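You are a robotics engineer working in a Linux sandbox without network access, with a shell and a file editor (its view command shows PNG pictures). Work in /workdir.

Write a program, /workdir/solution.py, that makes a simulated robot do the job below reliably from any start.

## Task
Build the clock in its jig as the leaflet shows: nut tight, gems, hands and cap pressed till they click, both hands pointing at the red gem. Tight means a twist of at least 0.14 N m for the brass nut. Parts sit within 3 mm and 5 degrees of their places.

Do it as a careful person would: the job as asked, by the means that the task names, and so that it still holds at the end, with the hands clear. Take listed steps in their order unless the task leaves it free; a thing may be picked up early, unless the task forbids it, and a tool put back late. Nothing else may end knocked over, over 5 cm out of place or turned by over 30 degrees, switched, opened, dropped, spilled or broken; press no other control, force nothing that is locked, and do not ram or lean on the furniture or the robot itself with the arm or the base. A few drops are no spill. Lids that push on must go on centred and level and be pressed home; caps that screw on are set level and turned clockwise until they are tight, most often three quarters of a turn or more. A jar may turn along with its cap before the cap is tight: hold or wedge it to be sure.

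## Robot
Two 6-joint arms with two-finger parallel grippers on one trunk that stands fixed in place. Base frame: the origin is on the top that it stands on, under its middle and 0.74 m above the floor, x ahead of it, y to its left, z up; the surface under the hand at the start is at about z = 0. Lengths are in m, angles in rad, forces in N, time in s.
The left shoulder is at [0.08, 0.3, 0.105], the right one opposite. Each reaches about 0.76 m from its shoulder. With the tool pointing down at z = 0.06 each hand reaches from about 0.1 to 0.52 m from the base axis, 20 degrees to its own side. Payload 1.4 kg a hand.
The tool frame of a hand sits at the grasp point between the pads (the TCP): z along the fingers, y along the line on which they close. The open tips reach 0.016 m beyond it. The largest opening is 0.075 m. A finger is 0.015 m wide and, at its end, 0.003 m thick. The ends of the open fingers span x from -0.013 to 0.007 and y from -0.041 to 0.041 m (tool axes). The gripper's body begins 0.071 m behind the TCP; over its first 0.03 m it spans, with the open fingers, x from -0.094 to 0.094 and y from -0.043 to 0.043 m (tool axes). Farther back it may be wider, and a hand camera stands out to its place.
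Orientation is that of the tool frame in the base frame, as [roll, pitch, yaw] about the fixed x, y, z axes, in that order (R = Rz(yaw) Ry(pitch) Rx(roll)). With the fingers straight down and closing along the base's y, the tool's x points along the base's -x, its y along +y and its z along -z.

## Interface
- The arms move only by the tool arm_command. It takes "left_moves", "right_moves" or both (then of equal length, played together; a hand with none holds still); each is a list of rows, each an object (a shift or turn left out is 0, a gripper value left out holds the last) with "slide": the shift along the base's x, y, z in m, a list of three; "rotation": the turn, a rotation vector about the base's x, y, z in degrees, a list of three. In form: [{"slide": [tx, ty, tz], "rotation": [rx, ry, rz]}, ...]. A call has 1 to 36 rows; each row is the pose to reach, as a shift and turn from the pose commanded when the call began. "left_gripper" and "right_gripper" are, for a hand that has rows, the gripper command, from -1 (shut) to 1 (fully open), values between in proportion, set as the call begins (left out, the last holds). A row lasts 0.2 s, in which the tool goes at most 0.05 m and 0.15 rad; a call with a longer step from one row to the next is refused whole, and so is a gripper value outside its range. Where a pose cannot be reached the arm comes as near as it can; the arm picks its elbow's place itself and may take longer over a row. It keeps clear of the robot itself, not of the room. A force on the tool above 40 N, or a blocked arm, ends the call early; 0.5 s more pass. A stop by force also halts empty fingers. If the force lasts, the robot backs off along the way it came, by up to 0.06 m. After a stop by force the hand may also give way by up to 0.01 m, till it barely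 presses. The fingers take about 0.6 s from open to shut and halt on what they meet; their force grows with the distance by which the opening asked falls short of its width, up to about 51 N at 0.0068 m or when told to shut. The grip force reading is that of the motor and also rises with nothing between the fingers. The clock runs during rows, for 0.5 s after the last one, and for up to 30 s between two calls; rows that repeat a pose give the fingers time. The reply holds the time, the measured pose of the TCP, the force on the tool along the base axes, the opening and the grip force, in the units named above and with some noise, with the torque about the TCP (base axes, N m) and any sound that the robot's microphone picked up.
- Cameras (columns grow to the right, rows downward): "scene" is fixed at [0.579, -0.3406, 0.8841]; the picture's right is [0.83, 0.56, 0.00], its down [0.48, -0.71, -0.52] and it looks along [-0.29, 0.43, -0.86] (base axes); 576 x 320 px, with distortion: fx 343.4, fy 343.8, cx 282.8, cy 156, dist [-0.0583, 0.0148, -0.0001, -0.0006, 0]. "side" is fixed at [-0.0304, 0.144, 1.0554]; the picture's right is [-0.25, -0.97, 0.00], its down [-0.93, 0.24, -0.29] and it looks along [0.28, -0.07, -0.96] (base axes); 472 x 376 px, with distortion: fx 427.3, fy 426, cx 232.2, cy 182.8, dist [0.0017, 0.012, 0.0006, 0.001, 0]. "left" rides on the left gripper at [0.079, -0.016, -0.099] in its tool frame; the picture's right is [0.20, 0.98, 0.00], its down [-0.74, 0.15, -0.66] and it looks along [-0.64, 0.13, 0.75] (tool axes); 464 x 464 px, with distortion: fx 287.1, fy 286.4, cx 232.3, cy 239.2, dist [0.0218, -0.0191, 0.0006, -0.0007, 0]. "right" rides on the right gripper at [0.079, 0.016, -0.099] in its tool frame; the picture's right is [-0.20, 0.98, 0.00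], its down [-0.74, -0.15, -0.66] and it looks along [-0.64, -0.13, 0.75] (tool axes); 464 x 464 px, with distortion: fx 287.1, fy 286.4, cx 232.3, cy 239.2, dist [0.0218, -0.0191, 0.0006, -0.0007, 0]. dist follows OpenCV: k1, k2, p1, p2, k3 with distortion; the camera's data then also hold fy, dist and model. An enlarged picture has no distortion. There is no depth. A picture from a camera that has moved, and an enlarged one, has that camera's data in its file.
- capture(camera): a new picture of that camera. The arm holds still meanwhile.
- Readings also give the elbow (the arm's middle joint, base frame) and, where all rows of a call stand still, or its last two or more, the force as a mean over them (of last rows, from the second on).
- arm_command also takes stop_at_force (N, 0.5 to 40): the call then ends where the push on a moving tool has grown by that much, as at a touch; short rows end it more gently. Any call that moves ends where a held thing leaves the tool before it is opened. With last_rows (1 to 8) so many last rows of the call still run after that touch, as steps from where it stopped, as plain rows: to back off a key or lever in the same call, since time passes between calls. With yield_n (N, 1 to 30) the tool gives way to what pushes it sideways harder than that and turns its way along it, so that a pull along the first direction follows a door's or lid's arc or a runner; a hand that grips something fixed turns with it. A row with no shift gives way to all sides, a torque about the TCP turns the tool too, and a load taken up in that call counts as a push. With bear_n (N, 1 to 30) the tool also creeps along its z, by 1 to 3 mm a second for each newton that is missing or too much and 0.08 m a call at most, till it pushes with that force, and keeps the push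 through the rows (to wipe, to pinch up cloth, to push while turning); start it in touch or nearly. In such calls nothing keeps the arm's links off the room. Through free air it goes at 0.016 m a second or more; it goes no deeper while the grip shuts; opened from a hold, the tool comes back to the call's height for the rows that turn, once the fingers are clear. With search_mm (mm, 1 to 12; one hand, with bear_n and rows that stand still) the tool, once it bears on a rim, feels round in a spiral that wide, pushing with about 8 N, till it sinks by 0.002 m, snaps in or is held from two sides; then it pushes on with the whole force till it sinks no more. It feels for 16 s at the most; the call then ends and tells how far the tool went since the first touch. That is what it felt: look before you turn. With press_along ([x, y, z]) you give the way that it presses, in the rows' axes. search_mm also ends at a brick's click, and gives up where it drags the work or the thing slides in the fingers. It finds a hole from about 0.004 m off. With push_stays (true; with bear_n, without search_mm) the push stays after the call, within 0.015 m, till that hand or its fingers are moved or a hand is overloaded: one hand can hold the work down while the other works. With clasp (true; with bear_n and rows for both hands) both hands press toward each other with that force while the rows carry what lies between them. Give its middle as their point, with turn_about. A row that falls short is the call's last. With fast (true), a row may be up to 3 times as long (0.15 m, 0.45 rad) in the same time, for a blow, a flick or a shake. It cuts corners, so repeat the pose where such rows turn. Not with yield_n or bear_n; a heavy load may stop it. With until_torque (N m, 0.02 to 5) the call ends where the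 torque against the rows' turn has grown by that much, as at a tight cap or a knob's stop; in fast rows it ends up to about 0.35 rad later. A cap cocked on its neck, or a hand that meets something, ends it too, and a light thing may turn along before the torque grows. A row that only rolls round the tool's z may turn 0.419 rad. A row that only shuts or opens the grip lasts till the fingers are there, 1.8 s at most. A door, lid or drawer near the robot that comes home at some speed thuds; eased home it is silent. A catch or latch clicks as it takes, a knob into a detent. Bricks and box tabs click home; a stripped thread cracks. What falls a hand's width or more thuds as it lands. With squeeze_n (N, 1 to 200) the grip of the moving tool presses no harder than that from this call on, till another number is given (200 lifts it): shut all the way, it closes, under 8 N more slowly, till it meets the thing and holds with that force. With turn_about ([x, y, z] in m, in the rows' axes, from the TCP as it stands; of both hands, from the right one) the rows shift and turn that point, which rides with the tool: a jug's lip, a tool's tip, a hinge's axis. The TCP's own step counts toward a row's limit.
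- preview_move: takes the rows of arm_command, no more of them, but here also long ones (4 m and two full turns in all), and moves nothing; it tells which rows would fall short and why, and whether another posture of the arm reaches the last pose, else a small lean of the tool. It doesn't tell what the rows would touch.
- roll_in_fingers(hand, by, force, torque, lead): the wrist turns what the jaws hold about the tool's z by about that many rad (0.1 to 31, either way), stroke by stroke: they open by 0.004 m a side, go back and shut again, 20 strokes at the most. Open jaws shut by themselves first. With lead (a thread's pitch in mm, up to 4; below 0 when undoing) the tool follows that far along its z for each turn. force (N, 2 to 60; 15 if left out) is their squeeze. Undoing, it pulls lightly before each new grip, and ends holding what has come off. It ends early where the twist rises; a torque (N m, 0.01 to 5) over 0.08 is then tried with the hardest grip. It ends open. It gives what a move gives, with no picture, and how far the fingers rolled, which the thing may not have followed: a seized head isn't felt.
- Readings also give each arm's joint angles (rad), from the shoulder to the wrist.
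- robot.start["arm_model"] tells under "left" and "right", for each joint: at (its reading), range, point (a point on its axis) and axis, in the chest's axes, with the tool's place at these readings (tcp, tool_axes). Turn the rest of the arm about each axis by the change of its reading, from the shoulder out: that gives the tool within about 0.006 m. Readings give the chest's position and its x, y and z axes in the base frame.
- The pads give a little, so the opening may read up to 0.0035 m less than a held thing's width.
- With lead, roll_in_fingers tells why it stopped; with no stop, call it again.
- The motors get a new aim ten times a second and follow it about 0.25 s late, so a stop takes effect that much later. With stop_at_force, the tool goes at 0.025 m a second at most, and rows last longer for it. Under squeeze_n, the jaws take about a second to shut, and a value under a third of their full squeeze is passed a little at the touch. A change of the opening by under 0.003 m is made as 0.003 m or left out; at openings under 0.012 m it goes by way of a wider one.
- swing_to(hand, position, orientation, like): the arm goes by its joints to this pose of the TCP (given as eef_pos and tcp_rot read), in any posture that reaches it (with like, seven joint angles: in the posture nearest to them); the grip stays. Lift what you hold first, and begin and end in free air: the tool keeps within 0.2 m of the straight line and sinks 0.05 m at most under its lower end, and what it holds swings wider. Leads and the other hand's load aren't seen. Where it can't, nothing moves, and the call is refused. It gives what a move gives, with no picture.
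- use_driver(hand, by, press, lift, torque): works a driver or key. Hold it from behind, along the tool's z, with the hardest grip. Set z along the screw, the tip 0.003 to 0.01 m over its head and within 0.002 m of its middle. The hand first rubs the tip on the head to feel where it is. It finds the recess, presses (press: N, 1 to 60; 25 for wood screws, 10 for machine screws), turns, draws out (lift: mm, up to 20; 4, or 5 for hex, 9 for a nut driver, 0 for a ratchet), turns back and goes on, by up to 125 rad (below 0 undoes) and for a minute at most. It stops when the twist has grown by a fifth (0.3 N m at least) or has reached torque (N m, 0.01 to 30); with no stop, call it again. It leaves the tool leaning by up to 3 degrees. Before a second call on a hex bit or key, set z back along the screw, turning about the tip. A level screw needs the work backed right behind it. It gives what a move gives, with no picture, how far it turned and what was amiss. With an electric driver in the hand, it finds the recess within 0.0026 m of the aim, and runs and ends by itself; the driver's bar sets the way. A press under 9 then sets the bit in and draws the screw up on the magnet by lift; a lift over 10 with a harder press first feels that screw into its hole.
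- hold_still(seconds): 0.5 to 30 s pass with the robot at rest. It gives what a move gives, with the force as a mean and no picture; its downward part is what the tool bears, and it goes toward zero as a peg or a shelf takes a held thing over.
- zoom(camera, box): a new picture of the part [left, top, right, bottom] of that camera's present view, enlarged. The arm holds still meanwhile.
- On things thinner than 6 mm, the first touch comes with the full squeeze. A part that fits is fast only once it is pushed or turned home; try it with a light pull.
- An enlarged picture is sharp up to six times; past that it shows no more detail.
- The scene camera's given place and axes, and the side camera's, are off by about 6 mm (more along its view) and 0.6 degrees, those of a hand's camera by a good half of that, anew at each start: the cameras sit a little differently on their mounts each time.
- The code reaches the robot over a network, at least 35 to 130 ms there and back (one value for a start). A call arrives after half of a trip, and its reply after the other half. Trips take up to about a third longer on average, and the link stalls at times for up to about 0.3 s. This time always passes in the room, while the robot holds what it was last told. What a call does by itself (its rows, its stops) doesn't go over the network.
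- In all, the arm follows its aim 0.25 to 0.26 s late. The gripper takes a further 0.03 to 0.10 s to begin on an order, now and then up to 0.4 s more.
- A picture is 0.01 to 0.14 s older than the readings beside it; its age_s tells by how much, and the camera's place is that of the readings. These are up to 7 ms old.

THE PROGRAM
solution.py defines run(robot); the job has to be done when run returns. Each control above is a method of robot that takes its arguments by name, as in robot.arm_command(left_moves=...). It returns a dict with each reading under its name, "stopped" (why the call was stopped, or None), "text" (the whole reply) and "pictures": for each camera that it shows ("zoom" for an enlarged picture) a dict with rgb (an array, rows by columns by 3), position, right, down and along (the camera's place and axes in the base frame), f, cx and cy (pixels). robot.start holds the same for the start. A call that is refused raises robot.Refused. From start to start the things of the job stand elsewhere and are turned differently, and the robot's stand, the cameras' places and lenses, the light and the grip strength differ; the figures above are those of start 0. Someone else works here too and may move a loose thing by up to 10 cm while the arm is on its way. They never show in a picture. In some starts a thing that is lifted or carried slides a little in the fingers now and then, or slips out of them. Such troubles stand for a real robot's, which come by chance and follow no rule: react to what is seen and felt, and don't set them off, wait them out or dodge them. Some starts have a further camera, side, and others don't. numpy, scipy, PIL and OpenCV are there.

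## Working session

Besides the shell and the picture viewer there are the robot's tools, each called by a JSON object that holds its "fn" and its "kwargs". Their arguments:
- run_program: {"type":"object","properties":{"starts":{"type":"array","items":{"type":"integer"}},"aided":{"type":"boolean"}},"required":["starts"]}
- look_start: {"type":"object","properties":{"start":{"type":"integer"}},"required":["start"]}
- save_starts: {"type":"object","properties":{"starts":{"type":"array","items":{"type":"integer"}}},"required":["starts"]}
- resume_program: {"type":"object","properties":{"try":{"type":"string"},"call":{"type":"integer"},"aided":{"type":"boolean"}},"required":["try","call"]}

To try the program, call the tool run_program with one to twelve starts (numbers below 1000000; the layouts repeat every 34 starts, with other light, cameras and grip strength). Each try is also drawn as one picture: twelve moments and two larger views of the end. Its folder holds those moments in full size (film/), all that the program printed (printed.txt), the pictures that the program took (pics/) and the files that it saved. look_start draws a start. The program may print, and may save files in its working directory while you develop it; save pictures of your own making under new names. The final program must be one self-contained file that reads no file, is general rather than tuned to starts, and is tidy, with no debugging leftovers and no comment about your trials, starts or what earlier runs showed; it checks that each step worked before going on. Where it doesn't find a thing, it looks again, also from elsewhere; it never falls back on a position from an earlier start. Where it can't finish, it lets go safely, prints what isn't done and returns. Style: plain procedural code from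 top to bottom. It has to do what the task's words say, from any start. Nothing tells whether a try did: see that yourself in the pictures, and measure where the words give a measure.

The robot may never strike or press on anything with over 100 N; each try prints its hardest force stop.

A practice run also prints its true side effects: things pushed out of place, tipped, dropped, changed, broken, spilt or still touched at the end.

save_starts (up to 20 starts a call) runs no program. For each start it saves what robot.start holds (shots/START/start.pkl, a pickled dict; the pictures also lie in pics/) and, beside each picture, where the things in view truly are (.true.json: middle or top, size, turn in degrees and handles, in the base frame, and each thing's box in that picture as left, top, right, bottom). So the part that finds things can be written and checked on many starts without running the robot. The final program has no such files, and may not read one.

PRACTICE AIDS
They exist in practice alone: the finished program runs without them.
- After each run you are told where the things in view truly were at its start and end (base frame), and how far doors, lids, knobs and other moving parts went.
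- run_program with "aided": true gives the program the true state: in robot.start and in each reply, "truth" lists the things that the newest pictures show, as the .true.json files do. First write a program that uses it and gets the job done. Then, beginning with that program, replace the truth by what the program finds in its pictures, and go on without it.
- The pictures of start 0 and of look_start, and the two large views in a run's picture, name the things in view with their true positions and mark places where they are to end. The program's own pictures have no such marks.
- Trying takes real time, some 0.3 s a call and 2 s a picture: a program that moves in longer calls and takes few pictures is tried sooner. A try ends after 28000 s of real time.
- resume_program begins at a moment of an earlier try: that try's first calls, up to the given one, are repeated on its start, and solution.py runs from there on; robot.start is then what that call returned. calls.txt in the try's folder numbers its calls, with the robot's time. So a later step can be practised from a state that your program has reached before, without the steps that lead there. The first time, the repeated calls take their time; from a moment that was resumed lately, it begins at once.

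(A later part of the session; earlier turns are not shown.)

```bash
cd /workdir && cat src/70_handle.py src/72_install.py
```

```text
# ---------------------------------------------------------------- picking up and laying down

STILL = [np.zeros(6)]
holding = {hand: None for hand in HANDS}


def gap_of(hand):
    return reading[hand + "_finger_gap"]


def set_gap(hand, gap, squeeze=200):
    return command(hand, STILL * 3, gap=gap, squeeze_n=squeeze)


def rise(hand, height):
    """Goes straight up, as far as the arm can."""
    while height > 0 and joints_for(hand, shifted(tool(hand), height * UP))[1] < -0.1:
        height -= 5 * MM
    follow(hand, [shifted(tool(hand), height * UP)], 0.012)


def span_of(kind):
    """The middle of the part in its own frame, and how far it reaches from there."""
    corners = corners_of(kind)
    middle = (corners.min(0) + corners.max(0)) / 2
    return middle, np.linalg.norm(corners - middle, axis=1).max()


def inspect(hand, thing):
    """Takes a close look at a resting part. Returns whether it is there."""
    (middle, span), floors = span_of(thing.kind), floor_map()
    for reach in (0.013, 0.026):
        view = close_up(hand, placed(thing.T, middle), span + reach + 0.003)
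        for kind in dict.fromkeys([thing.kind, *GEMS] if thing.kind in GEMS else [thing.kind]):
            found = locate(view, kind, ways_to_rest(view, kind, centre(thing), floors), reach, floors)
            if found and found.kind != kind:
                found = locate(view, found.kind, ways_to_rest(view, found.kind, centre(found), floors), 0.004, floors)
            twins = [twin for twin in all_but(thing) if found and twin.kind in GEMS and np.linalg.norm(centre(twin) - centre(found)) < 0.011]
            if found and found.quality > 0.4 and not any(twin.fixed for twin in twins):
                log("inspect", hand, found.kind, found.T, "q", found.quality, "s", found.score, "moved", (centre(found) - centre(thing)) / MM, "sunk", found.sunk / MM)
                trim[hand] += found.sunk
                thing.T, thing.kind = shifted(found.T, found.sunk * UP), found.kind
                for twin in twins:
                    forget(twin)
                return True
        log("inspect failed", thing.kind, found and (found.quality, found.score))
    return False


def look_for(thing, within):
    """Looks round the place where a part has gone from."""
    forget(thing)
    search([thing.kind, "gem"] if thing.kind in GEMS else [thing.kind], centre(thing), within=within)


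def reach_for(hand, T):
    miss = difference(T, tool(hand))
    if np.linalg.norm(miss[3:]) > 0.015 or np.linalg.norm(miss[:3]) > 12 * DEG:
        park(partner(hand))
        travel(hand, T, holding[hand])
    settle(hand, T, 4 * MM, 4 * MM)


def pick_up(thing, pick, step):
    """Grips and lifts the part. Returns how it is held, or None where it isn't as it was thought to be."""
    kind = thing.kind
    for _ in range(4):
        hand = pick.hand
        log("plan", kind, thing.T, hand, pick.T, "lean", pick.lean / DEG, "direct", pick.direct, pick.total)
        if opening[hand] != open_gap(kind):
            set_gap(hand, open_gap(kind))
        reach_for(hand, shifted(pick.T, HOVER * UP))
        if not inspect(hand, thing):
            look_for(thing, 0.12)
            return None
        pick = plan(thing, step)
        if thing.kind != kind or pick is None:
            return None
        miss = difference(shifted(pick.T, HOVER * UP), tool(hand))
        if pick.hand == hand and np.linalg.norm(miss[3:]) < 9 * MM and np.linalg.norm(miss[:3]) < 12 * DEG:
            break
    else:
        return None
    settle(hand, shifted(pick.T, 0.012 * UP), 2 * MM, 5 * MM)
    if not settle(hand, pick.T, 1.6 * MM, 0.9 * MM):
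        rise(hand, HOVER)
        return None
    inside = inverse(tool(hand)) @ thing.T
    set_gap(hand, 0.0, GRIPS[kind][2])
    log("gap", gap_of(hand) / MM, dm(difference(pick.T, tool(hand))))
    if not -3.8 * MM < gap_of(hand) - width_of(kind) < 1.5 * MM:
        set_gap(hand, open_gap(kind))
        rise(hand, HOVER)
        return None
    squared = turn_onto(inside[:3, 2], inside[:3, 2] * [1, 0, 1]) @ inside[:3, :3]
    holding[hand] = Record(hand=hand, thing=thing, direct=pick.direct, inside=by_waist(kind, squared, placed(inside, waist(kind)) * [1, 0, 1]))
    rise(hand, HOVER)
    check_grip(holding[hand])
    return holding[hand]


def still_held(held):
    return gap_of(held.hand) > width_of(held.thing.kind) - 4.5 * MM


def check_grip(held):
    """Looks how the part sits in the fingers now. Raises Trouble where it has gone."""
    hand, kind = held.hand, held.thing.kind
    if not still_held(held):
        raise Trouble(f"the {kind} slipped out of the fingers")
    middle, span = span_of(kind)
    view = close_up(hand, placed(tool(hand) @ held.inside, middle), span + 0.008)
    expected = view.tool @ by_waist(kind, held.inside[:3, :3], placed(held.inside, waist(kind)) * [1, 0, 1])
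    slack = [1 * DEG, 3 * DEG, 5 * DEG if kind in POINTED else 1 * DEG, 1.5 * MM, 0.15 * MM, 2 * MM]
    found = fit_small(view, kind, expected, slack, 1.2 * MM, view.tool[:3, :3])
    if found.quality < 0.5 or np.linalg.norm(centre(found) - placed(expected, waist(kind))) > 1.5 * MM:
        starts = [by_waist(kind, turn(view.tool[:3, 1] * tip * DEG) @ expected[:3, :3], placed(expected, waist(kind)) + view.tool[:3, :3] @ [x * MM, 0, z * MM])
                  for tip, x, z in ((0, -2.5, 0), (0, 2.5, 0), (0, 0, 2.5), (0, 0, -2.5), (-10, 0, 0), (10, 0, 0), (-22, 0, 0), (22, 0, 0))]
        starts += [T for _, T in overlay(view, kind, [expected] + starts[4:], 6 * MM)[:2]]
        others = [fit_small(view, kind, T, slack, 1.5 * MM, view.tool[:3, :3], expected) for T in starts]
        found = max([found] + others, key=lambda found: found.quality + 0.2 * found.score - 12 * np.linalg.norm(centre(found) - placed(expected, waist(kind))))
    log("in hand", kind, "q", found.quality, "s", found.score, dm(difference(inverse(view.tool) @ found.T, held.inside)), placed(inverse(view.tool) @ found.T, waist(kind)) / MM)
    if found.quality > 0.35:
        held.inside = inverse(view.tool) @ found.T
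    held.thing.T = view.tool @ held.inside


def let_go(held, height=HOVER):
    held.thing.T = tool(held.hand) @ held.inside
    holding[held.hand] = None
    set_gap(held.hand, open_gap(held.thing.kind))
    rise(held.hand, height)


def lay_down(held):
    """Lays the part on the table."""
    hand, thing = held.hand, held.thing
    room = room_around(all_but(thing))
    way = way_to_lay(hand, thing.kind, held.inside, free_spots(thing), room, 0.02)
    if way is None:
        raise Trouble(f"there is no room to lay the {thing.kind} down")
    log("lay", way.T, way.T @ held.inside)
    reach_for(hand, shifted(way.T, HOVER * UP))
    check_grip(held)
    lowest = min(clearance(room.fine, placed(way.T, points)) for points in (placed(held.inside, corners_of(thing.kind)), gripper_points(width_of(thing.kind))[0]))
    settle(hand, shifted(way.T, -lowest * UP), 4 * MM, 1 * MM)
    let_go(held)
    if not inspect(hand, thing):
        look_for(thing, 0.12)


def fetch(kind, step):
    """Finds a part of this kind and takes it so that it can go straight to a seat, laying it over if need be."""
    kinds = [kind, "gem"] if kind in GEMS else [kind]
    for _ in range(10):
        if not loose(*kinds) and not search(kinds, the("base").T[:3, 3] + [-0.12, -0.05, 0], surveyed if kind == "movement" else ()):
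            raise Trouble(f"no {kind} was found")
        plans = [(pick, thing) for thing in loose(*kinds) if (pick := plan(thing, step))]
        if not plans:
            raise Trouble(f"the {kind} lies where it cannot be gripped")
        pick, thing = min(plans, key=lambda entry: entry[0].total + entry[1].misses + 5 * (entry[1].kind != kind))
        held = pick_up(thing, pick, step)
        if held is None:
            thing.misses += 1
        elif held.direct:
            return held
        else:
            lay_down(held)
    raise Trouble(f"the {kind} could not be gripped")


def recover(keep):
    """After a mishap: lifts the hands, lays down what they hold unless it is to be kept, and looks for what fell."""
    for hand in HANDS:
        held = holding[hand]
        if held and not still_held(held):
            holding[hand], held.thing.T = None, tool(hand) @ held.inside
            set_gap(hand, open_gap(held.thing.kind))
            fallen.update([held.thing.kind, "gem"] if held.thing.kind in GEMS else [held.thing.kind])
        if tool(hand)[2, 3] < 0.11:
            rise(hand, 0.03)
        if held and not holding[hand]:
            look_for(held.thing, 0.15)
        elif held and not keep:
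            lay_down(held)


# ---------------------------------------------------------------- setting parts in

PUSH, SEARCH, TRIES = 28, 6, 6
# The gap between the finger tips for pressing on a part, and the height of its top, in mm.
TOPS = {"rubber washer": (13, 4), "steel washer": (13, 2), "hour hand": (6, 8), "minute hand": (6, 8), "cap": (0, 12)}


def move_jig(change):
    for thing in things:
        if thing.fixed:
            thing.T = change @ thing.T


def check_host(hand, host):
    """Takes the place of the base or the dial anew, as this hand's camera sees it from where it is."""
    view, shape = take(hand), SHAPES[host.kind]
    slack = [0.7 * DEG, 0.7 * DEG, 2 * DEG, 4 * MM, 4 * MM, 2.5 * MM]
    found = fit([view], shape, host.T, slack, 4 * MM)
    if found.quality < 0.5 or np.linalg.norm((found.T - host.T)[:3, 3]) > 3 * MM:
        starts = match(view, shape, [shifted(host.T, z * MM * UP) for z in (-4, 0, 4)], grid([0.014, 0.014, 0], 2 * MM), 2 * MM)
        found = max([found] + [fit([view], shape, T, slack, 2.5 * MM, expected=host.T) for _, T in starts[:2]], key=lambda found: found.quality)
    log("host", host.kind, "q", found.quality, dm(difference(found.T, host.T)))
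    if found.quality < 0.3:
        raise Trouble(f"the {hand} camera does not show the {host.kind}")
    if host.fixed:
        move_jig(found.T @ inverse(host.T))
    host.T = found.T


def offset_from(seat, held):
    return placed(inverse(seat), (tool(held.hand) @ held.inside)[:3, 3])


def line_up(held, step, way):
    """Brings the part right over its seat, looking at both before each move. Returns the seat."""
    for _ in range(4):
        check_host(held.hand, step.host)
        check_grip(held)
        seat = step.host.T @ way.spun
        if held.thing.kind not in POINTED:
            seat = seat @ level((0, 0, 0), yaw_of(inverse(seat) @ held.thing.T))
        off, askew = offset_from(seat, held), np.linalg.norm(difference(held.thing.T, seat)[:3])
        log("off", off / MM, askew / DEG)
        lined_up = np.hypot(*off[:2]) < 3.5 * MM and askew < 5 * DEG
        height = step.entry + (3 if lined_up else 8) * MM
        settle(held.hand, seat @ pose(None, UP * height) @ inverse(held.inside), (0.9 if lined_up else 1.8) * MM, 2 * MM)
        log("settled", offset_from(seat, held) / MM)
        if lined_up:
            return seat
    raise Trouble(f"the {held.thing.kind} could not be lined up")


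def press(hand, force, search=None):
    """Bears down. With a search it feels round first, and returns whether that found a way in."""
    options = {"search_mm": search} if search else {}
    reply = command(hand, STILL * (4 if search else 10), bear_n=force, press_along=[0, 0, -1], **options)
    return "sank" in str(reply["stopped"])


def sink_to(held, seat, height, force):
    """Lets the part down till it bears, feeling for the way if it does so too high."""
    for search in (None, None, SEARCH, None):
        press(held.hand, force, search)
        log("sunk to", offset_from(seat, held) / MM, reading[held.hand + "_contact_force"])
        if offset_from(seat, held)[2] < height + 3.5 * MM and still_held(held):
            return
    raise Trouble(f"the {held.thing.kind} does not go down to its seat")


def press_on_top(hand, thing, seat, force):
    """Pushes the part down with the finger tips, which straddle the shaft where that stands out."""
    gap, top = TOPS.get(thing.kind, (0, 13.2))
    R = tool(hand)[:3, :3]
    lowest = [np.clip(-60 * R[2, 0], -5, 5) * MM, 0, 0.016]
    set_gap(hand, gap * MM)
    for height, allowed in ((0.018, 2 * MM), (0.008, 0.8 * MM)):
        settle(hand, pose(R, placed(seat, UP * (top * MM + height)) - R @ lowest), allowed, 2 * MM)
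    press(hand, force)
    log("pressed on top", placed(inverse(seat), placed(tool(hand), lowest)) / MM, reading[hand + "_contact_force"])
    rise(hand, 0.03)


def bed_movement(held, step, seat):
    sink_to(held, seat, 0.0, 6)
    let_go(held, 0.045)


def lies_home(hand, kind, seat):
    view = close_up(hand, seat[:3, 3], 0.03)
    found = max((fit_small(view, kind, shifted(seat, height * MM * UP), [5 * DEG] * 3 + [2 * MM, 2 * MM, 3 * MM], 2 * MM) for height in (0, 4)),
                key=lambda found: found.quality)
    lies = inverse(seat) @ found.T
    log("lies", lies, found.quality, found.score)
    return found.quality > 0.5 and np.linalg.norm(lies[:3, 3]) < 5.5 * MM and tilt_of(lies) < 5 * DEG


def drop_washer(held, step, seat):
    """Lets the washer go on the shaft, just over the thread, and sees that it slides down."""
    follow(held.hand, [seat @ pose(None, UP * step.drop) @ inverse(held.inside)], 0.005)
    check_grip(held)
    log("washer at", offset_from(seat, held) / MM)
    if np.hypot(*offset_from(seat, held)[:2]) > 4.5 * MM:
        raise Trouble(f"the {held.thing.kind} does not go over the shaft")
    let_go(held, step.entry - step.drop + 0.008)
    if not lies_home(held.hand, held.thing.kind, seat):
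        press_on_top(held.hand, held.thing, seat, 3)
        if not lies_home(held.hand, held.thing.kind, seat):
            look_for(held.thing, 0.1)
            raise Trouble(f"the {held.thing.kind} does not lie on its seat")


def start_nut(held, step, seat):
    follow(held.hand, [seat @ pose(None, UP * 0.014) @ inverse(held.inside)], 0.004)
    sink_to(held, seat, step.drop, 3)
    let_go(held, 0.04)


def clicked():
    return any("snap" in sound or "click" in sound for sound in sounds)


def click_home(held, step, seat):
    """Feels for the hole and presses till the part clicks. One that is in but has not clicked is let go and pressed on top."""
    hand, kind = held.hand, held.thing.kind
    sounds.clear()
    went_in = press(hand, PUSH, SEARCH)
    log("pressed to", offset_from(seat, held) / MM, reading[hand + "_contact_force"])
    if went_in and not clicked() and offset_from(seat, held)[2] > 5 * MM:
        went_in = press(hand, PUSH, SEARCH)
        log("pressed to", offset_from(seat, held) / MM, reading[hand + "_contact_force"])
    if not clicked():
        press(hand, PUSH)
        log("pressed to", offset_from(seat, held) / MM, reading[hand + "_contact_force"])
        call("hold_still", seconds=0.6)
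        log("relaxed to", offset_from(seat, held) / MM, reading[hand + "_contact_force"])
    if not (clicked() or went_in):
        raise Trouble(f"the {kind} does not find its way in")
    check_host(hand, step.host)
    check_grip(held)
    log("home at", offset_from(step.host.T @ held.way.spun, held) / MM, dm(difference(held.thing.T, seat)), yaw_of(inverse(step.host.T) @ held.thing.T) / DEG)
    let_go(held, 0.025)
    for _ in range(2):
        if not clicked():
            press_on_top(hand, held.thing, seat, PUSH)
    if not clicked():
        held.thing.T = seat
        raise Trouble(f"the {kind} did not click")


def install(kind, step):
    """Takes a part of this kind to a free seat of the step, and tries again where that fails."""
    for attempt in range(TRIES):
        try:
            if attempt:
                recover(keep=attempt % 2 == 1)
            held = holding["left"] or holding["right"] or fetch(kind, step)
            way = way_to_set(held.hand, kind, held.inside, step, room_around(all_but(held.thing)), 0.01)
            if way is None:
                raise Trouble(f"the {kind} cannot reach its seat as it is held")
            held.way = way
            reach_for(held.hand, shifted(way.T, (step.entry + 0.010) * UP))
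            step.finish(held, step, line_up(held, step, way))
            held.thing.T, held.thing.fixed = step.host.T @ way.seat, True
            log("placed", close_up(held.hand, centre(held.thing), span_of(kind)[1] + 0.02) and kind)
            return
        except Trouble as trouble:
            print(f"{kind}: {trouble}")
            log("TROUBLE", kind, trouble)
    raise Trouble(f"the {kind} could not be set in")
```

{"fn": "resume_program", "kwargs": {"try": "027_start1", "call": 302}}

```text
start 1: the program ran to its end; ended at 3292 s after 3109 calls; force stops 0; side effects: none; picture: runs/028_start1/film.png
truly, at the start (base frame, m): clock movement middle [0.167, 0.146, 0.027], turned -105.0 degrees; rubber washer middle [0.424, -0.021, 0.02], turned -88.0 degrees; clock dial middle [0.296, 0.395, 0.032], turned -88.0 degrees; steel washer middle [0.426, -0.071, 0.019], turned -88.0 degrees; brass nut middle [0.428, -0.121, 0.022], turned -88.0 degrees; hour hand middle [0.485, -0.031, 0.022], turned -178.0 degrees; minute hand middle [0.488, -0.141, 0.022], turned -178.0 degrees; centre cap middle [0.381, -0.209, 0.006], turned -121.0 degrees; green gem middle [0.292, -0.085, 0.017], turned -90.0 degrees; pink gem middle [0.292, -0.165, 0.017], turned -40.0 degrees; blue gem middle [0.107, -0.036, 0.008], turned -141.0 degrees; green gem middle [0.105, -0.135, 0.008], turned 110.0 degrees; pink gem middle [0.201, -0.2, 0.008], turned -142.0 degrees; blue gem middle [0.332, -0.085, 0.017], turned -90.0 degrees; green gem middle [0.069, -0.082, 0.009], turned -137.0 degrees; pink gem middle [0.25, 0.004, 0.009], turned 159.0 degrees
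truly, at the end (base frame, m): clock movement middle [0.33, 0.129, 0.047], turned -90.0 degrees; rubber washer middle [0.337, 0.129, 0.038], turned -83.0 degrees; clock dial middle [0.336, 0.129, 0.042], turned -90.0 degrees; steel washer middle [0.336, 0.129, 0.045], turned 28.0 degrees; brass nut middle [0.336, 0.129, 0.05], turned -45.0 degrees; hour hand middle [0.487, -0.031, 0.022], turned -178.0 degrees; minute hand middle [0.49, -0.141, 0.022], turned -178.0 degrees; centre cap middle [0.381, -0.209, 0.006], turned -121.0 degrees; green gem middle [0.298, 0.063, 0.049], turned 176.0 degrees; pink gem middle [0.294, -0.164, 0.017], turned -41.0 degrees; blue gem middle [0.26, 0.129, 0.049], turned -63.0 degrees; green gem middle [0.27, 0.167, 0.049], turned 158.0 degrees; pink gem middle [0.201, -0.2, 0.008], turned -142.0 degrees; blue gem middle [0.336, 0.205, 0.049], turned -46.0 degrees; green gem middle [0.069, -0.082, 0.009], turned -137.0 degrees; pink gem middle [0.25, 0.004, 0.009], turned 159.0 degrees
green gem: the green gem could not be gripped
green gem: the green gem could not be gripped
green gem: the green gem could not be gripped
green gem: the green gem could not be gripped
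green gem: the green gem could not be gripped
green gem: the green gem could not be gripped
stopped the green gem could not be set in
not done ['green gem', 'pink gem', 'pink gem', 'pink gem', 'pink gem', 'hour hand', 'minute hand', 'cap']
```

```bash
cd /workdir && cat src/10_geometry.py src/15_shapes.py src/16_parts.py src/20_arm.py
```

```text
"""Builds the sunflower clock of the leaflet with two arms and the cameras on their hands."""
from types import SimpleNamespace as Record

import cv2
import numpy as np
from scipy.optimize import least_squares
from scipy.spatial import ConvexHull
from scipy.spatial.transform import Rotation

MM = 0.001
DEG = np.pi / 180
UP = np.array([0.0, 0.0, 1.0])
HANDS = ("left", "right")


class Trouble(Exception):
    """A step did not work."""


# ---------------------------------------------------------------- poses (4 x 4 matrices)

def unit(v):
    return v / np.maximum(np.linalg.norm(v, axis=-1, keepdims=True), 1e-12)


def wrap(angle):
    return (angle + np.pi) % (2 * np.pi) - np.pi


def pose(rotation=None, position=(0, 0, 0)):
    T = np.eye(4)
    if rotation is not None:
        T[:3, :3] = rotation
    T[:3, 3] = position
    return T


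def turn(vector):
    return cv2.Rodrigues(np.asarray(vector, float))[0]


def turn_of(rotation):
    return Rotation.from_matrix(rotation).as_rotvec()


def turn_onto(a, b):
    """The smallest rotation that takes direction a to direction b."""
    axis = np.cross(a, b)
    return turn(unit(axis) * np.arctan2(np.linalg.norm(axis), np.dot(a, b)))


def level(position, yaw=0.0):
    return pose(turn(UP * yaw), position)


def yaw_of(T):
    return np.arctan2(T[1, 0], T[0, 0])


def tilt_of(T):
    return np.arccos(np.clip(T[2, 2], -1, 1))


def inverse(T):
    return pose(T[:3, :3].T, -T[:3, :3].T @ T[:3, 3])


def placed(T, points):
    return np.asarray(points, float) @ T[:3, :3].T + T[:3, 3]


def shifted(T, shift):
    return pose(T[:3, :3], T[:3, 3] + shift)


def nudged(T, x):
    """T turned about its own origin by x[:3] and shifted by x[3:], in the outer axes."""
    return pose(turn(x[:3]) @ T[:3, :3], T[:3, 3] + x[3:6])


def difference(A, B):
    """The turn and shift that take B to A."""
    return np.r_[turn_of(A[:3, :3] @ B[:3, :3].T), A[:3, 3] - B[:3, 3]]


def circle(radius, z=0.0, count=24):
    a = np.arange(count) * 2 * np.pi / count
    return np.c_[radius * np.cos(a), radius * np.sin(a), np.full(count, z)]




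# ---------------------------------------------------------------- shapes: lists of convex solids and flat marks, in mm

def solid(colour, points):
    points = np.asarray(points, float) * MM
    planes = ConvexHull(points).equations
    return Record(colour=colour, points=points, planes=planes[np.unique(planes.round(5), axis=0, return_index=True)[1]])


def mark(colour, outline, z):
    """A flat patch that faces up. Its outline runs anticlockwise."""
    return Record(colour=colour, points=np.c_[np.asarray(outline)[:, :2], np.full(len(outline), z)] * MM, planes=None)


def lathe(colour, *rings, at=(0, 0)):
    return solid(colour, np.concatenate([circle(radius, z, 32) + [*at, 0] for radius, z in rings]))


def spot(colour, radius, z, at=(0, 0)):
    return mark(colour, circle(radius) + [*at, 0], z)


def oblong(x0, x1, y0, y1, corner=0.0):
    middles = ((x1 - corner, y1 - corner), (x0 + corner, y1 - corner), (x0 + corner, y0 + corner), (x1 - corner, y0 + corner))
    return np.array([(x + corner * np.cos(a), y + corner * np.sin(a)) for i, (x, y) in enumerate(middles)
                     for a in (i + np.linspace(0, 1, 5 if corner else 1)) * np.pi / 2])


def prism(colour, outline, bottom, top):
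    return solid(colour, [(x, y, z) for z in (bottom, top) for x, y in outline])


def mosaic(colour, inside, z, cell=2.8):
    """The patch of the dial's tiles whose middles pass the test inside(radius, angle)."""
    x, y = np.meshgrid(*2 * [(np.arange(68) - 33.5) * cell])
    tiles = np.kron(inside(np.hypot(x, y), np.arctan2(y, x)), np.ones((6, 6))).astype(np.uint8)
    outline = max(cv2.findContours(tiles, cv2.RETR_EXTERNAL, cv2.CHAIN_APPROX_SIMPLE)[0], key=len)[::-1, 0]
    return mark(colour, (np.round((outline + 0.5) / 6) - 34) * cell, z)


def gripper_shape(gap):
    """The two finger tips, the two finger roots and the body, in the tool frame."""
    def section(z, x0, x1, y0, y1):
        return [(x, gap / 2 / MM + y, z) for x in (x0, x1) for y in (y0, y1)]
    knee = section(-11.3, -28, 7, 0.65, 7.7)
    parts = (section(16, -6, 6.5, 0, 3) + knee, knee + section(-58, 7.5, 7.6, 3.9, 27) + section(-35, -53.6, -53, 3.4, 13) + section(-58, -53.6, -53, 3.4, 13))
    return [solid("black", np.array(part) * [1, side, 1]) for part in parts for side in (1, -1)] + [prism(None, oblong(-94, 8, -72, 72), -100, -56)]


def gem_shape(colour):
    return [lathe("brass", (1.3, -4), (2.5, -2), (2.4, 0)), lathe("brass", (7.4, 0), (8, 0.6), (8, 8)),
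            lathe(colour, (7.5, 8), (6.5, 10.7), (4, 13.2))]


def hand_shape(colour, bore, *half_blade):
    return [lathe(colour, (7, 0), (7, 8)), prism(colour, [*half_blade, *[(x, -y) for x, y in half_blade]], 1.5, 3.2), spot(None, bore, 8)]


BASE_TOP, POCKET_FLOOR, PLATE_TOP, TRAY_TOP, BOARD_TOP, POST_TOP, PEDESTAL_TOP = np.array([40, 20, 14, 12, 8, 18, 30]) * MM
GEM_RING, PEG_RADIUS, DIAL_RADIUS = np.array([76, 50, 95]) * MM
HALF_POCKET = [(24.5, 27.5), (8, 27.5), (8, 47.7), (-20, 47.7), (-20, 27.5), (-36.6, 27.5)]

SHAPES = {
    "base": [prism("pine", oblong(-94, 94, -94, 94), 4, 14), prism("oak", oblong(-75, 75, -75, 75, 12), 14, 39.3),
             mark(None, oblong(-75, 75, -75, 75, 12), 40), mark(None, HALF_POCKET + [(x, -y) for x, y in HALF_POCKET[::-1]], 39.5),
             lathe("brass", (2.2, 40), (2.2, 43), (1.2, 44.5), at=(50, 0)),
             *[prism(None, oblong(76, 91.6, -38, 38) @ turn(UP * k * np.pi / 2)[:2, :2], 14, 25) for k in range(4)]],
    "tray": [prism("pine", oblong(-60, 60, -80, 80, 4), 0, 12), *[spot(None, 2.8, 12, (x, y)) for x in (-40, 0, 40) for y in (-60, -20, 20, 60)]],
    "board": [prism("pine", oblong(-56, 56, -111, 111), 0, 8)],
    "movement": [prism(None, oblong(-36, 24, -27, 27, 2.6), 0, 16), mark("label", oblong(-32.2, -20, -23.1, 23.1), 16.1),
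                 lathe("brass", (4, 16), (4, 33), (3, 34)), lathe("steel", (2.5, 34), (2.5, 41.3), (1.8, 42)), lathe("steel", (1.25, 42), (1.25, 54.5))],
    "dial": [lathe(None, (95, 0), (95, 3.8)), mosaic("white", lambda r, a: r < 87.3, 4), mosaic("navy", lambda r, a: r < 64.4, 4),
             mosaic("yellow", lambda r, a: r < 47 + 10.5 * np.abs(np.sin(6 * a)) ** 1.5, 4),
             mosaic("orange", lambda r, a: r < 29.75 + 11.25 * np.abs(np.cos(6 * a)) ** 0.7, 4), mosaic("brown", lambda r, a: r < 19.4, 4)],
    "rubber washer": [lathe("rubber", (12, 0), (12, 4)), spot(None, 4.6, 4)],
    "steel washer": [lathe(None, (11, 0), (11, 1.8)), spot("steel", 11, 2), spot(None, 4.85, 2)],
    "nut": [lathe("brass", (10.3, 0), (10.9, 0.6), (10.9, 7.4), (10.3, 8)), spot(None, 4.85, 8)],
    "hour hand": hand_shape("black", 3, (6, 3), (27.7, 6.2), (42, 0.8)),
    "minute hand": hand_shape("pale", 1.6, (6, 2.6), (40, 4), (62, 0.5)),
    "cap": [lathe("brass", (6.5, 0), (6.5, 8)), lathe("purple", (5.85, 8), (4.95, 10.2), (3.15, 12))],
    **{colour + " gem": gem_shape(colour) for colour in ("red", "blue", "green", "pink")},
    "gem": gem_shape(None),
    "pedestal": [lathe(None, (46, 0), (46, 30))],
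}


# ---------------------------------------------------------------- the arms

ARM_BASE = {"left": np.array([0.06, 0.3, 0.0]), "right": np.array([0.06, -0.3, 0.0])}
SHOULDER_OUT, SHOULDER_UP = 0.02, 0.105
LINKS, FOREARM_RISE = np.array([0.2640, 0.2522, 0.0740]), 1.8110
WRIST_IN_TOOL = np.array([-0.044, 0.0, -0.1663])
FINGERS_DOWN = np.diag([-1.0, 1.0, -1.0])
JOINT_LOW = np.array([-2.5, -1.536, 0.035, -1.536, -1.536, -2.059])
JOINT_HIGH = np.array([2.5, 2.059, 3.054, 1.536, 1.536, 2.059])
FULL_GAP = 0.075

robot = None
reading = {}
read_pose = {}
arm_error = {hand: np.zeros(12) for hand in HANDS}  # of the six joints, then the turn and shift of the arm's foot
trim = {hand: 0.0 for hand in HANDS}  # how much higher the tool is than that says, where it stands now
opening = {hand: FULL_GAP for hand in HANDS}
sounds = []


def forward(q):
    """The tool's pose from the arm's foot. q: bearing, shoulder, elbow, wrist pitch, swing, roll."""
    rises = np.array([np.pi / 2 - q[1], FOREARM_RISE - q[1] - q[2], np.pi / 2 - q[1] - q[2] - q[3]])
    out, up = SHOULDER_OUT + LINKS @ np.cos(rises), SHOULDER_UP + LINKS @ np.sin(rises)
    R = turn(UP * q[0]) @ turn([0, q[1] + q[2] + q[3] - np.pi, 0]) @ turn([q[4], 0, 0]) @ turn(UP * q[5]) @ FINGERS_DOWN
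    return pose(R, [out * np.cos(q[0]), out * np.sin(q[0]), up] - R @ WRIST_IN_TOOL)


def backward(T):
    """The joint angles for a pose from the arm's foot, and the room left before the elbow is nearly straight."""
    upper, fore, link = LINKS
    wrist = placed(T, WRIST_IN_TOOL)
    bearing = np.arctan2(wrist[1], wrist[0])
    R = turn(-UP * bearing) @ T[:3, :3] @ FINGERS_DOWN
    pitch, swing, roll = np.arctan2(R[0, 2], R[2, 2]), -np.arcsin(np.clip(R[1, 2], -1, 1)), np.arctan2(R[1, 0], R[1, 1])
    out = np.hypot(wrist[0], wrist[1]) - SHOULDER_OUT + link * np.sin(pitch)
    up = wrist[2] - SHOULDER_UP + link * np.cos(pitch)
    span = np.hypot(out, up)
    at_shoulder = np.arccos(np.clip((upper ** 2 + span ** 2 - fore ** 2) / (2 * upper * span), -1, 1))
    at_wrist = np.arccos(np.clip((fore ** 2 + span ** 2 - upper ** 2) / (2 * fore * span), -1, 1))
    shoulder = np.pi / 2 - np.arctan2(up, out) - at_shoulder
    elbow = FOREARM_RISE - np.pi / 2 + at_shoulder + at_wrist
    stretch = at_shoulder + at_wrist - 0.3 - 10 * max(span - upper - fore, 0)
    return np.array([bearing, shoulder, elbow, pitch + np.pi - shoulder - elbow, swing, roll]), stretch


def foot_of(hand, error):
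    return nudged(pose(None, ARM_BASE[hand]), error[6:])


def pose_at(hand, q):
    """Where the tool truly is when the motors stand at q."""
    return shifted(foot_of(hand, arm_error[hand]) @ forward(q + arm_error[hand][:6]), trim[hand] * UP)


def joints_for(hand, T):
    """The motor angles that put the tool at T, and the room left to the nearest limit (below 0: out of reach)."""
    q, stretch = backward(inverse(foot_of(hand, arm_error[hand])) @ shifted(T, -trim[hand] * UP))
    q -= arm_error[hand][:6]
    return q, min(np.min(q - JOINT_LOW), np.min(JOINT_HIGH - q), stretch)


def motor_angles(hand, read):
    return backward(shifted(read, -ARM_BASE[hand]))[0]


def as_read(hand, T):
    return shifted(forward(joints_for(hand, T)[0]), ARM_BASE[hand])


def take_readings(reply):
    reading.update({key: value for key, value in reply.items() if key.startswith(HANDS)})
    for hand in HANDS:
        if hand + "_eef_pos" in reply:
            read_pose[hand] = pose(Rotation.from_euler("xyz", reply[hand + "_tcp_rot"]).as_matrix(), reply[hand + "_eef_pos"])


def tool(hand):
    return pose_at(hand, motor_angles(hand, read_pose[hand]))


def hand_turn(heading, lean=0.0, side=0.0):
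    """Fingers down with the camera looking along heading, then leaned ahead and aside."""
    return turn(UP * heading) @ turn([side, 0, 0]) @ turn([0, -lean, 0]) @ FINGERS_DOWN


def call(control, **arguments):
    try:
        reply = getattr(robot, control)(**arguments)
    except robot.Refused as refusal:
        raise Trouble(f"{control} was refused: {refusal}")
    take_readings(reply)
    sounds.append(str(reply.get("heard")))
    return reply


def command(hand, steps, gap=None, **options):
    """One arm_command. Each step is a turn and a shift from the present pose."""
    rows = [{"rotation": (np.asarray(s[:3]) / DEG).tolist(), "slide": np.asarray(s[3:], float).tolist()} for s in steps]
    if gap is not None:
        opening[hand] = gap
        options[hand + "_gripper"] = float(np.clip(2 * gap / FULL_GAP - 1, -1, 1))
    reply = call("arm_command", **{hand + "_moves": rows}, **options)
    if reply["stopped"] and not options.keys() & {"bear_n", "until_torque", "stop_at_force"}:
        raise Trouble(reply["stopped"])
    return reply


def between(A, B, stride, twist):
    """Poses on the straight way from A to B, A left out."""
    d = difference(B, A)
    count = int(np.ceil(max(np.linalg.norm(d[3:]) / stride, np.linalg.norm(d[:3]) / twist, 1)))
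    return [nudged(A, d * (i + 1) / count) for i in range(count)]


def follow(hand, poses, stride=0.04, rest=2, **options):
    """Takes the tool through these true poses."""
    way = [read_pose[hand]]
    for T in poses:
        way += between(way[-1], as_read(hand, T), stride, 0.38 if options.get("fast") else 0.13)
    way += way[-1:] * rest
    for first in range(0, len(way) - 1, 36):
        reply = command(hand, [difference(T, way[first]) for T in way[first + 1:first + 37]], **options)
        if reply["stopped"]:
            break
    return reply
```

```bash
cd /workdir && cat src/75_dial.py src/80_nut.py src/90_job.py dev.py res.py
```

```text
# ---------------------------------------------------------------- the dial: pinched at its rim by the left hand, watched by the right

RIM_GAP, RIM_BITE, RIM_CLEAR = 0.022, 0.011, -0.014


def rim_grasp(angle, slant, pitch, bite=RIM_BITE):
    """A pose of the tool in the dial's frame: at this angle round the rim, slanted from the radius and pitched down, camera up."""
    R = turn(UP * (angle + slant + np.pi)) @ turn([0, pitch, 0]) @ np.array([[0.0, 0, 1], [-1, 0, 0], [0, -1, 0]])
    return pose(R, turn(UP * angle) @ [DIAL_RADIUS - bite, 0, 2 * MM] - 0.014 * R[:, 2])


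def ways_to_pinch(D, slant, angles, pitches, gap, heights, lift):
    """For the dial at D: the costs, angles and pitches of the grasps that can be reached, left, and lifted."""
    ways = []
    for angle in np.array(angles) * DEG:
        for pitch in np.array(pitches) * DEG:
            poses = [D @ rim_grasp(angle, slant, pitch, bite) for bite in (RIM_BITE, RIM_CLEAR)]
            room = min(joints_for("left", shifted(T, height * UP))[1] for T in poses for height in (0, lift))
            if room > 0.04 and all(clearance(heights, placed(T, gripper_points(gap)[1])) > 2 * MM for T in poses):
                ways.append((4 * max(0.22 - room, 0) + pitch, angle, pitch))
    return ways


def plan_dial(dial, seat):
    """How to pinch the dial where it lies and at its seat, so that little is left to turn."""
    heights, plans = height_map([thing for thing in things if thing is not dial], 4 * MM), []
    for slant in np.arange(-20, 71, 10) * DEG:
        picks = ways_to_pinch(dial.T, slant, range(0, 360, 5), (16, 20, 24), RIM_GAP, heights, 0.06)
        sets = ways_to_pinch(shifted(seat, 4 * MM * UP), slant, range(60, 300, 5), (6, 8, 10, 13), 0.012, heights, 0.06)
        plans += [(pick[0] + 2 * put[0] + 0.15 * abs(slant) + 0.3 * abs(wrap(pick[1] - put[1])) + 0.3 * abs(np.sin(2 * put[1])), slant, pick[1:], put[1:])
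                  for pick in picks for put in sets]
    if not plans:
        raise Trouble("the dial lies where it cannot be gripped")
    return min(plans)[1:]


def watch(kind, T, reach, turns=(-6, -3, 0, 3, 6)):
    """Where the right camera shows the base or the dial, which is about at T."""
    view, slack = close_up("right", T[:3, 3], 0.135), [4 * DEG] * 3 + [0.01] * 3
    starts = [T @ level((0, 0, 0), a * DEG) for a in turns]
    ranked = match(view, SHAPES[kind], starts, grid([reach, reach, 0], reach / 4) @ view.T[:3, :3].T, reach / 4)
    found = max((fit([view], SHAPES[kind], start, slack, 4 * MM) for _, start in ranked[:2]), key=lambda found: found.quality)
    righted = twelve_o_clock(view, found.T) if kind == "dial" else None
    if righted is not None:
        found = fit([view], SHAPES[kind], righted, slack, 2 * MM)
    log("watch", kind, found.quality, found.T, dm(difference(found.T, T)), righted is not None)
    if found.quality < 0.3:
        raise Trouble(f"the {kind} is not where it should be")
    return found.T


def post_watcher(seat):
    """Sets the right camera to watch the seat, and moves the jig to where it shows there."""
    T = viewpoint("right", seat[:3, 3], room_around(things + [Record(kind="dial", T=shifted(seat, 0.1 * UP))]), 0.33)
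    if T is None:
        raise Trouble("there is no place from which to watch the jig")
    park("left")
    travel("right", T)
    return the("base").T @ inverse(watch("base", the("base").T, 0.012))


def pinch_dial(dial, seat):
    """Takes the dial off its pedestal. Returns how it is held, and the grasp for laying it on the seat."""
    set_gap("left", RIM_GAP)
    for _ in range(3):
        slant, (angle, pitch), put = plan_dial(dial, seat)
        log("dial plan", slant / DEG, angle / DEG, pitch / DEG, np.array(put) / DEG)
        travel("left", shifted(dial.T @ rim_grasp(angle, slant, pitch, RIM_CLEAR), 0.05 * UP))
        try:
            check_host("left", dial)
        except Trouble:
            look_for(dial, 1.0)
            dial = the("dial")
            continue
        follow("left", [dial.T @ rim_grasp(angle, slant, pitch, RIM_CLEAR)], 0.012)
        settle("left", dial.T @ rim_grasp(angle, slant, pitch, RIM_CLEAR), 1.5 * MM, 2 * MM)
        check_host("left", dial)
        settle("left", dial.T @ rim_grasp(angle, slant, pitch), 1.2 * MM, 1.5 * MM)
        set_gap("left", 0.0, 12)
        follow("left", [shifted(dial.T @ rim_grasp(angle, slant, pitch), 0.07 * UP)], 0.008)
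        set_gap("left", 0.0)
        log("dial gap", gap_of("left") / MM)
        if gap_of("left") > 0.7 * MM:
            note("pedestal", flat_at(dial.T, 0))
            return Record(hand="left", thing=dial, inside=inverse(rim_grasp(angle, slant, 0))), slant, put
        set_gap("left", RIM_GAP)
    raise Trouble("the dial could not be gripped")


def lay_dial(seat, correction):
    """Lowers the dial over the movement's thread, turned as it comes."""
    held, slant, (angle, pitch) = pinch_dial(the("dial"), seat)
    dial, last = held.thing, seat @ rim_grasp(angle, slant, pitch)

    def over(height):
        return pose(last[:3, :3], seat[:3, 3] + height * UP - last[:3, :3] @ held.inside[:3, 3])

    travel("left", over(0.055), held)
    for height in (0.045, 0.042, 0.028, 0.018, 0.010):
        dial.T = correction @ watch("dial", inverse(correction) @ tool("left") @ held.inside, 0.012)
        held.inside = inverse(tool("left")) @ dial.T
        log("dial off", placed(inverse(seat), dial.T[:3, 3]) / MM, tilt_of(dial.T) / DEG)
        settle("left", over(height), 0.8 * MM, 2 * MM)
    dial.T = tool("left") @ held.inside
    set_gap("left", 0.010)
    clear = shifted(seat @ rim_grasp(angle, slant, pitch, RIM_CLEAR), 4 * MM * UP)
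    follow("left", [shifted(last, 4 * MM * UP)], 0.005)
    follow("left", [clear, shifted(clear, 0.06 * UP)], 0.008)
    dial.T = pose(turn_onto(dial.T[:3, 2], UP) @ dial.T[:3, :3], seat[:3, 3])


def turn_dial(seat, correction):
    """Strokes the dial's rim with the shut fingers till the peg drops into its hole."""
    dial = the("dial")

    def at_rim(angle, radius, height=-4 * MM):
        return seat @ level((0, 0, 0), angle) @ pose(hand_turn(-np.pi / 2), [radius, 0, height + 0.016])

    set_gap("left", 0.0)
    for stroke in range(14):
        dial.T = correction @ watch("dial", inverse(correction) @ flat_at(dial.T, seat[2, 3] + 2 * MM), 0.008, range(-15, 15, 3))
        lies = inverse(seat) @ dial.T
        log("dial lies", lies)
        if np.linalg.norm(lies[:3, 3]) > 9 * MM:
            raise Trouble("the dial is not on the movement's thread")
        if abs(yaw_of(lies)) < 3 * DEG and tilt_of(lies) + lies[2, 3] / PEG_RADIUS < 3.3 * DEG:
            rise("left", 0.04)
            dial.T, dial.fixed = seat.copy(), True
            return
        sweep = -np.sign(yaw_of(lies)) * min(1.1 * abs(yaw_of(lies)) + 6 * DEG, 56 * DEG)
        arc = np.pi / 2 + sweep * np.linspace(-0.5, 0.5, 4 + int(abs(sweep) / (4 * DEG)))
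        if stroke == 0:
            travel("left", at_rim(arc[0], 0.112, 0.03))
        else:
            follow("left", [at_rim(a, 0.112) for a in np.linspace(ended, arc[0], 4)])
        settle("left", at_rim(arc[0], 0.110), 2 * MM, 1.5 * MM)
        follow("left", [at_rim(a, 0.104) for a in [arc[0]] * 5 + list(arc)], bear_n=3, press_along=[0, -1, 0])
        log("stroked", inverse(seat) @ tool("left"), reading["left_contact_force"])
        ended = arc[-1]
        follow("left", [at_rim(ended, 0.112)], 0.006)
        dial.T = dial.T @ level((0, 0, 0), np.sign(sweep) * min(0.9 * abs(sweep), abs(yaw_of(lies))))
    raise Trouble("the dial does not drop onto its peg")


def fit_dial():
    seat = the("base").T @ level(BASE_TOP * UP)
    correction = post_watcher(seat)
    lay_dial(seat, correction)
    checkpoint("dial on")
    turn_dial(seat, correction)


# ---------------------------------------------------------------- the nut

NUT_GAP, SNUG, TIGHT = 0.036, 0.1, 0.22


def tighten_nut():
    """Runs the nut down stroke by stroke, and once it is snug turns it on with the hardest grip till it is tight."""
    dial, turned, snug = the("dial"), 0.0, False

    def over(angle, height=0.0):
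        axis = placed(dial.T, [0, 0, 0.0245 + height])
        return pose(hand_turn(bearing_of("left", axis) + angle * DEG), axis)

    set_gap("left", NUT_GAP)
    reach_for("left", over(0, 0.035))
    check_host("left", dial)
    settle("left", over(0, 0.022), 1.5 * MM, 4 * MM)
    follow("left", [over(0)], 0.008)
    angle = 0
    for _ in range(20):
        first, last, pace = (80, -40, 5) if snug else (105, -105, 7)
        follow("left", [over(a) for a in np.linspace(angle, first, 2 + int(abs(first - angle) / 20))], fast=True)
        settle("left", over(first), 1.5 * MM, 2 * MM)
        set_gap("left", 0.0, 200 if snug else 20)
        if not -4 * MM < gap_of("left") - width_of("nut") < 2 * MM:
            raise Trouble("the nut is not between the fingers")
        reply = follow("left", [over(a) for a in np.arange(first - pace, last - 1, -pace)], until_torque=TIGHT if snug else SNUG)
        angle = wrap(yaw_of(inverse(over(0)) @ tool("left"))) / -DEG
        turned += first - angle
        log("nut turned", turned, angle, reply["stopped"], reading["left_contact_force"], reading["left_wrist_torque"])
        set_gap("left", NUT_GAP)
        stopped = "torque" in str(reply["stopped"])
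        if snug and stopped and turned > 4 * 360:
            rise("left", 0.04)
            return
        snug = stopped
    raise Trouble("the nut does not get tight")


# ---------------------------------------------------------------- the job

GEM_HOURS = {"red gem": (12,), "blue gem": (3, 6, 9), "green gem": (1, 4, 7, 10), "pink gem": (2, 5, 8, 11)}
JOB = ["movement", "rubber washer", "dial", "steel washer", "nut",
       *[kind for kind, hours in GEM_HOURS.items() for _ in hours], "hour hand", "minute hand", "cap"]
# On what a part goes, how it is finished, and in mm: how high its seat is on that, how far over the seat it enters, and is let go.
SEATS = {
    "movement": ("base", bed_movement, 20, 20, 0), "rubber washer": ("base", drop_washer, 36, 39, 21),
    "steel washer": ("dial", drop_washer, 4, 31, 13), "nut": ("dial", start_nut, 6, 29, 6),
    "hour hand": ("dial", click_home, 14, 20.5, 0), "minute hand": ("dial", click_home, 22, 12.5, 0), "cap": ("dial", click_home, 30, 4.5, 0),
    **dict.fromkeys(GEM_HOURS, ("dial", click_home, 4, 4, 0)),
}


def step_for(kind):
    host, finish, height, entry, drop = SEATS[kind]
    places = [turn(-UP * hour * np.pi / 6) @ [GEM_RING, 0, 0] for hour in GEM_HOURS[kind]] if kind in GEM_HOURS else [np.zeros(3)]
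    seats = [level(place + height * MM * UP) for place in places]
    taken = [thing.T[:3, 3] for thing in all_of(kind) if thing.fixed]
    seats = [seat for seat in seats if all(np.linalg.norm((the(host).T @ seat)[:3, 3] - place) > 0.01 for place in taken)]
    return Record(host=the(host), seats=seats, entry=entry * MM, drop=drop * MM, finish=finish)


def do(item):
    if item == "dial":
        fit_dial()
    else:
        install(item, step_for(item))
    if item == "nut":
        checkpoint("nut on")
        tighten_nut()


def clear_hands():
    """Lays down what is still held and takes both hands away from the clock."""
    for hand in HANDS:
        try:
            if holding[hand] and still_held(holding[hand]):
                lay_down(holding[hand])
            park(hand)
        except Trouble as trouble:
            print(f"{hand} hand: {trouble}")


def run(given):
    global robot
    robot = given
    take_readings(robot.start)
    left_to_do = list(JOB)
    try:
        survey()
        checkpoint("survey")
        while left_to_do:
            do(left_to_do[0])
            checkpoint(left_to_do[0])
            left_to_do.pop(0)
    except Trouble as trouble:
        print(f"Stopped, because {trouble}.")
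        log("STOPPED", trouble)
    clear_hands()
    print("Not done: " + ", ".join(left_to_do) if left_to_do else "The clock is built.")
import pickle, time, base64, zlib, traceback
LOG=open('log.txt','w'); REC=open('rec.pkl','wb'); CALLS=[0]; T0=time.time()
def fmt(x):
    if isinstance(x,np.ndarray): return np.round(x,1).tolist() if x.ndim==1 else where(x)
    return round(float(x),2) if isinstance(x,(float,np.floating)) else x
def where(T): return '(%.1f %.1f %.1f y%.1f t%.1f)'%(*T[:3,3]/MM,yaw_of(T)/DEG,tilt_of(T)/DEG)
def log(*a): print('[%d %ds]'%(CALLS[0],time.time()-T0),*[fmt(x) for x in a],file=LOG,flush=True)
def dm(d): return 'r%s s%s'%(np.round(d[:3]/DEG,1).tolist(),np.round(d[3:]/MM,1).tolist())
def slim(r): return {**r,'pictures':{k:{**p,'rgb':None} for k,p in r.get('pictures',{}).items()}}
plain_call=call
def call(control,**a):
    if CALLS[0]==0 and REC.tell()==0: pickle.dump(robot.start,REC)
    CALLS[0]+=1
    try: r=plain_call(control,**a)
    except Trouble as e:
        pickle.dump((control,a,str(e)),REC); REC.flush(); log('REFUSED',e); raise
    pickle.dump((control,a,slim(r)),REC); REC.flush()
    extra={k:v for k,v in r.items() if 'cx and cy' not in k and not k.startswith(HANDS+('chest',)) and k not in('text','clock','pictures','truth','arm_model','taken') and v is not None}
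    if extra: log('  >',control,{k:v for k,v in a.items() if 'moves' not in k},extra)
    return r
STATE=('things','fixes','arm_error','mount_error','mount_given','table_colour','opening','lenses','reading','read_pose','trim','holding','fallen','NAME')
NAME={}
def checkpoint(name):
    log('CHECKPOINT',name); NAME['n']=name if name!='resumed' else NAME.get('n'); pickle.dump({k:globals()[k] for k in STATE},open('state_%d.pkl'%CALLS[0],'wb'))
def resume(r):
    global robot
    robot=r; log('start keys',[k for k in r.start if not k.startswith(HANDS)],r.start.get('clock'))
    st=pickle.loads(zlib.decompress(base64.b64decode(BLOB)))
    key=min(st,key=lambda k:abs(k-r.start.get('clock',k))); s=st[key]
    for k,v in s.items(): globals()[k]=v
    take_readings(r.start); checkpoint('resumed')
def go_on(r):
    resume(r); todo=list(JOB); the('base').fixed=True
    for t in things:
        if t.fixed and t.kind in todo: todo.remove(t.kind)
    try:
        if NAME.get('n')=='nut on': tighten_nut(); checkpoint('nut')
        if NAME.get('n')=='dial on':
            seat=the('base').T@level(BASE_TOP*UP); turn_dial(seat,the("base").T @ inverse(watch("base", the("base").T, 0.012))); todo.remove('dial'); checkpoint('dial')
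        while todo and todo[0] not in globals().get('UNTIL',()):
            if todo[0] not in globals().get('SKIP',()): do(todo[0]); checkpoint(todo[0])
            todo.pop(0)
    except Trouble as e: log('STOPPED',e); print('stopped',e)
    clear_hands(); print('not done',todo)
# res.py run:call [run:call ...] -> blob.py with the checkpoints, keyed by clock
from vis import *
import zlib,base64
out={}
for a in sys.argv[1:]:
    run,n=a.split(':'); n=int(n); R=state(run,n)
    for c in R.calls[:n]:
        if isinstance(c[2],dict): take_readings(c[2])
    clock=[c[2]['clock'] for c in R.calls[:n] if isinstance(c[2],dict) and 'clock' in c[2]][-1]
    out[clock]=pickle.loads(pickle.dumps({k:globals()[k] for k in ('things','arm_error','mount_error','mount_given','table_colour','opening','lenses','reading','read_pose','trim','holding','fallen','NAME')}))
    print(a,'-> call',len(open(R.dir+'/calls.txt').readlines())-len(R.calls)+n,clock,[(t.kind,t.fixed) for t in things if t.fixed])
open('blob.py','w').write('BLOB=%r\n'%base64.b64encode(zlib.compress(pickle.dumps(out))))
```

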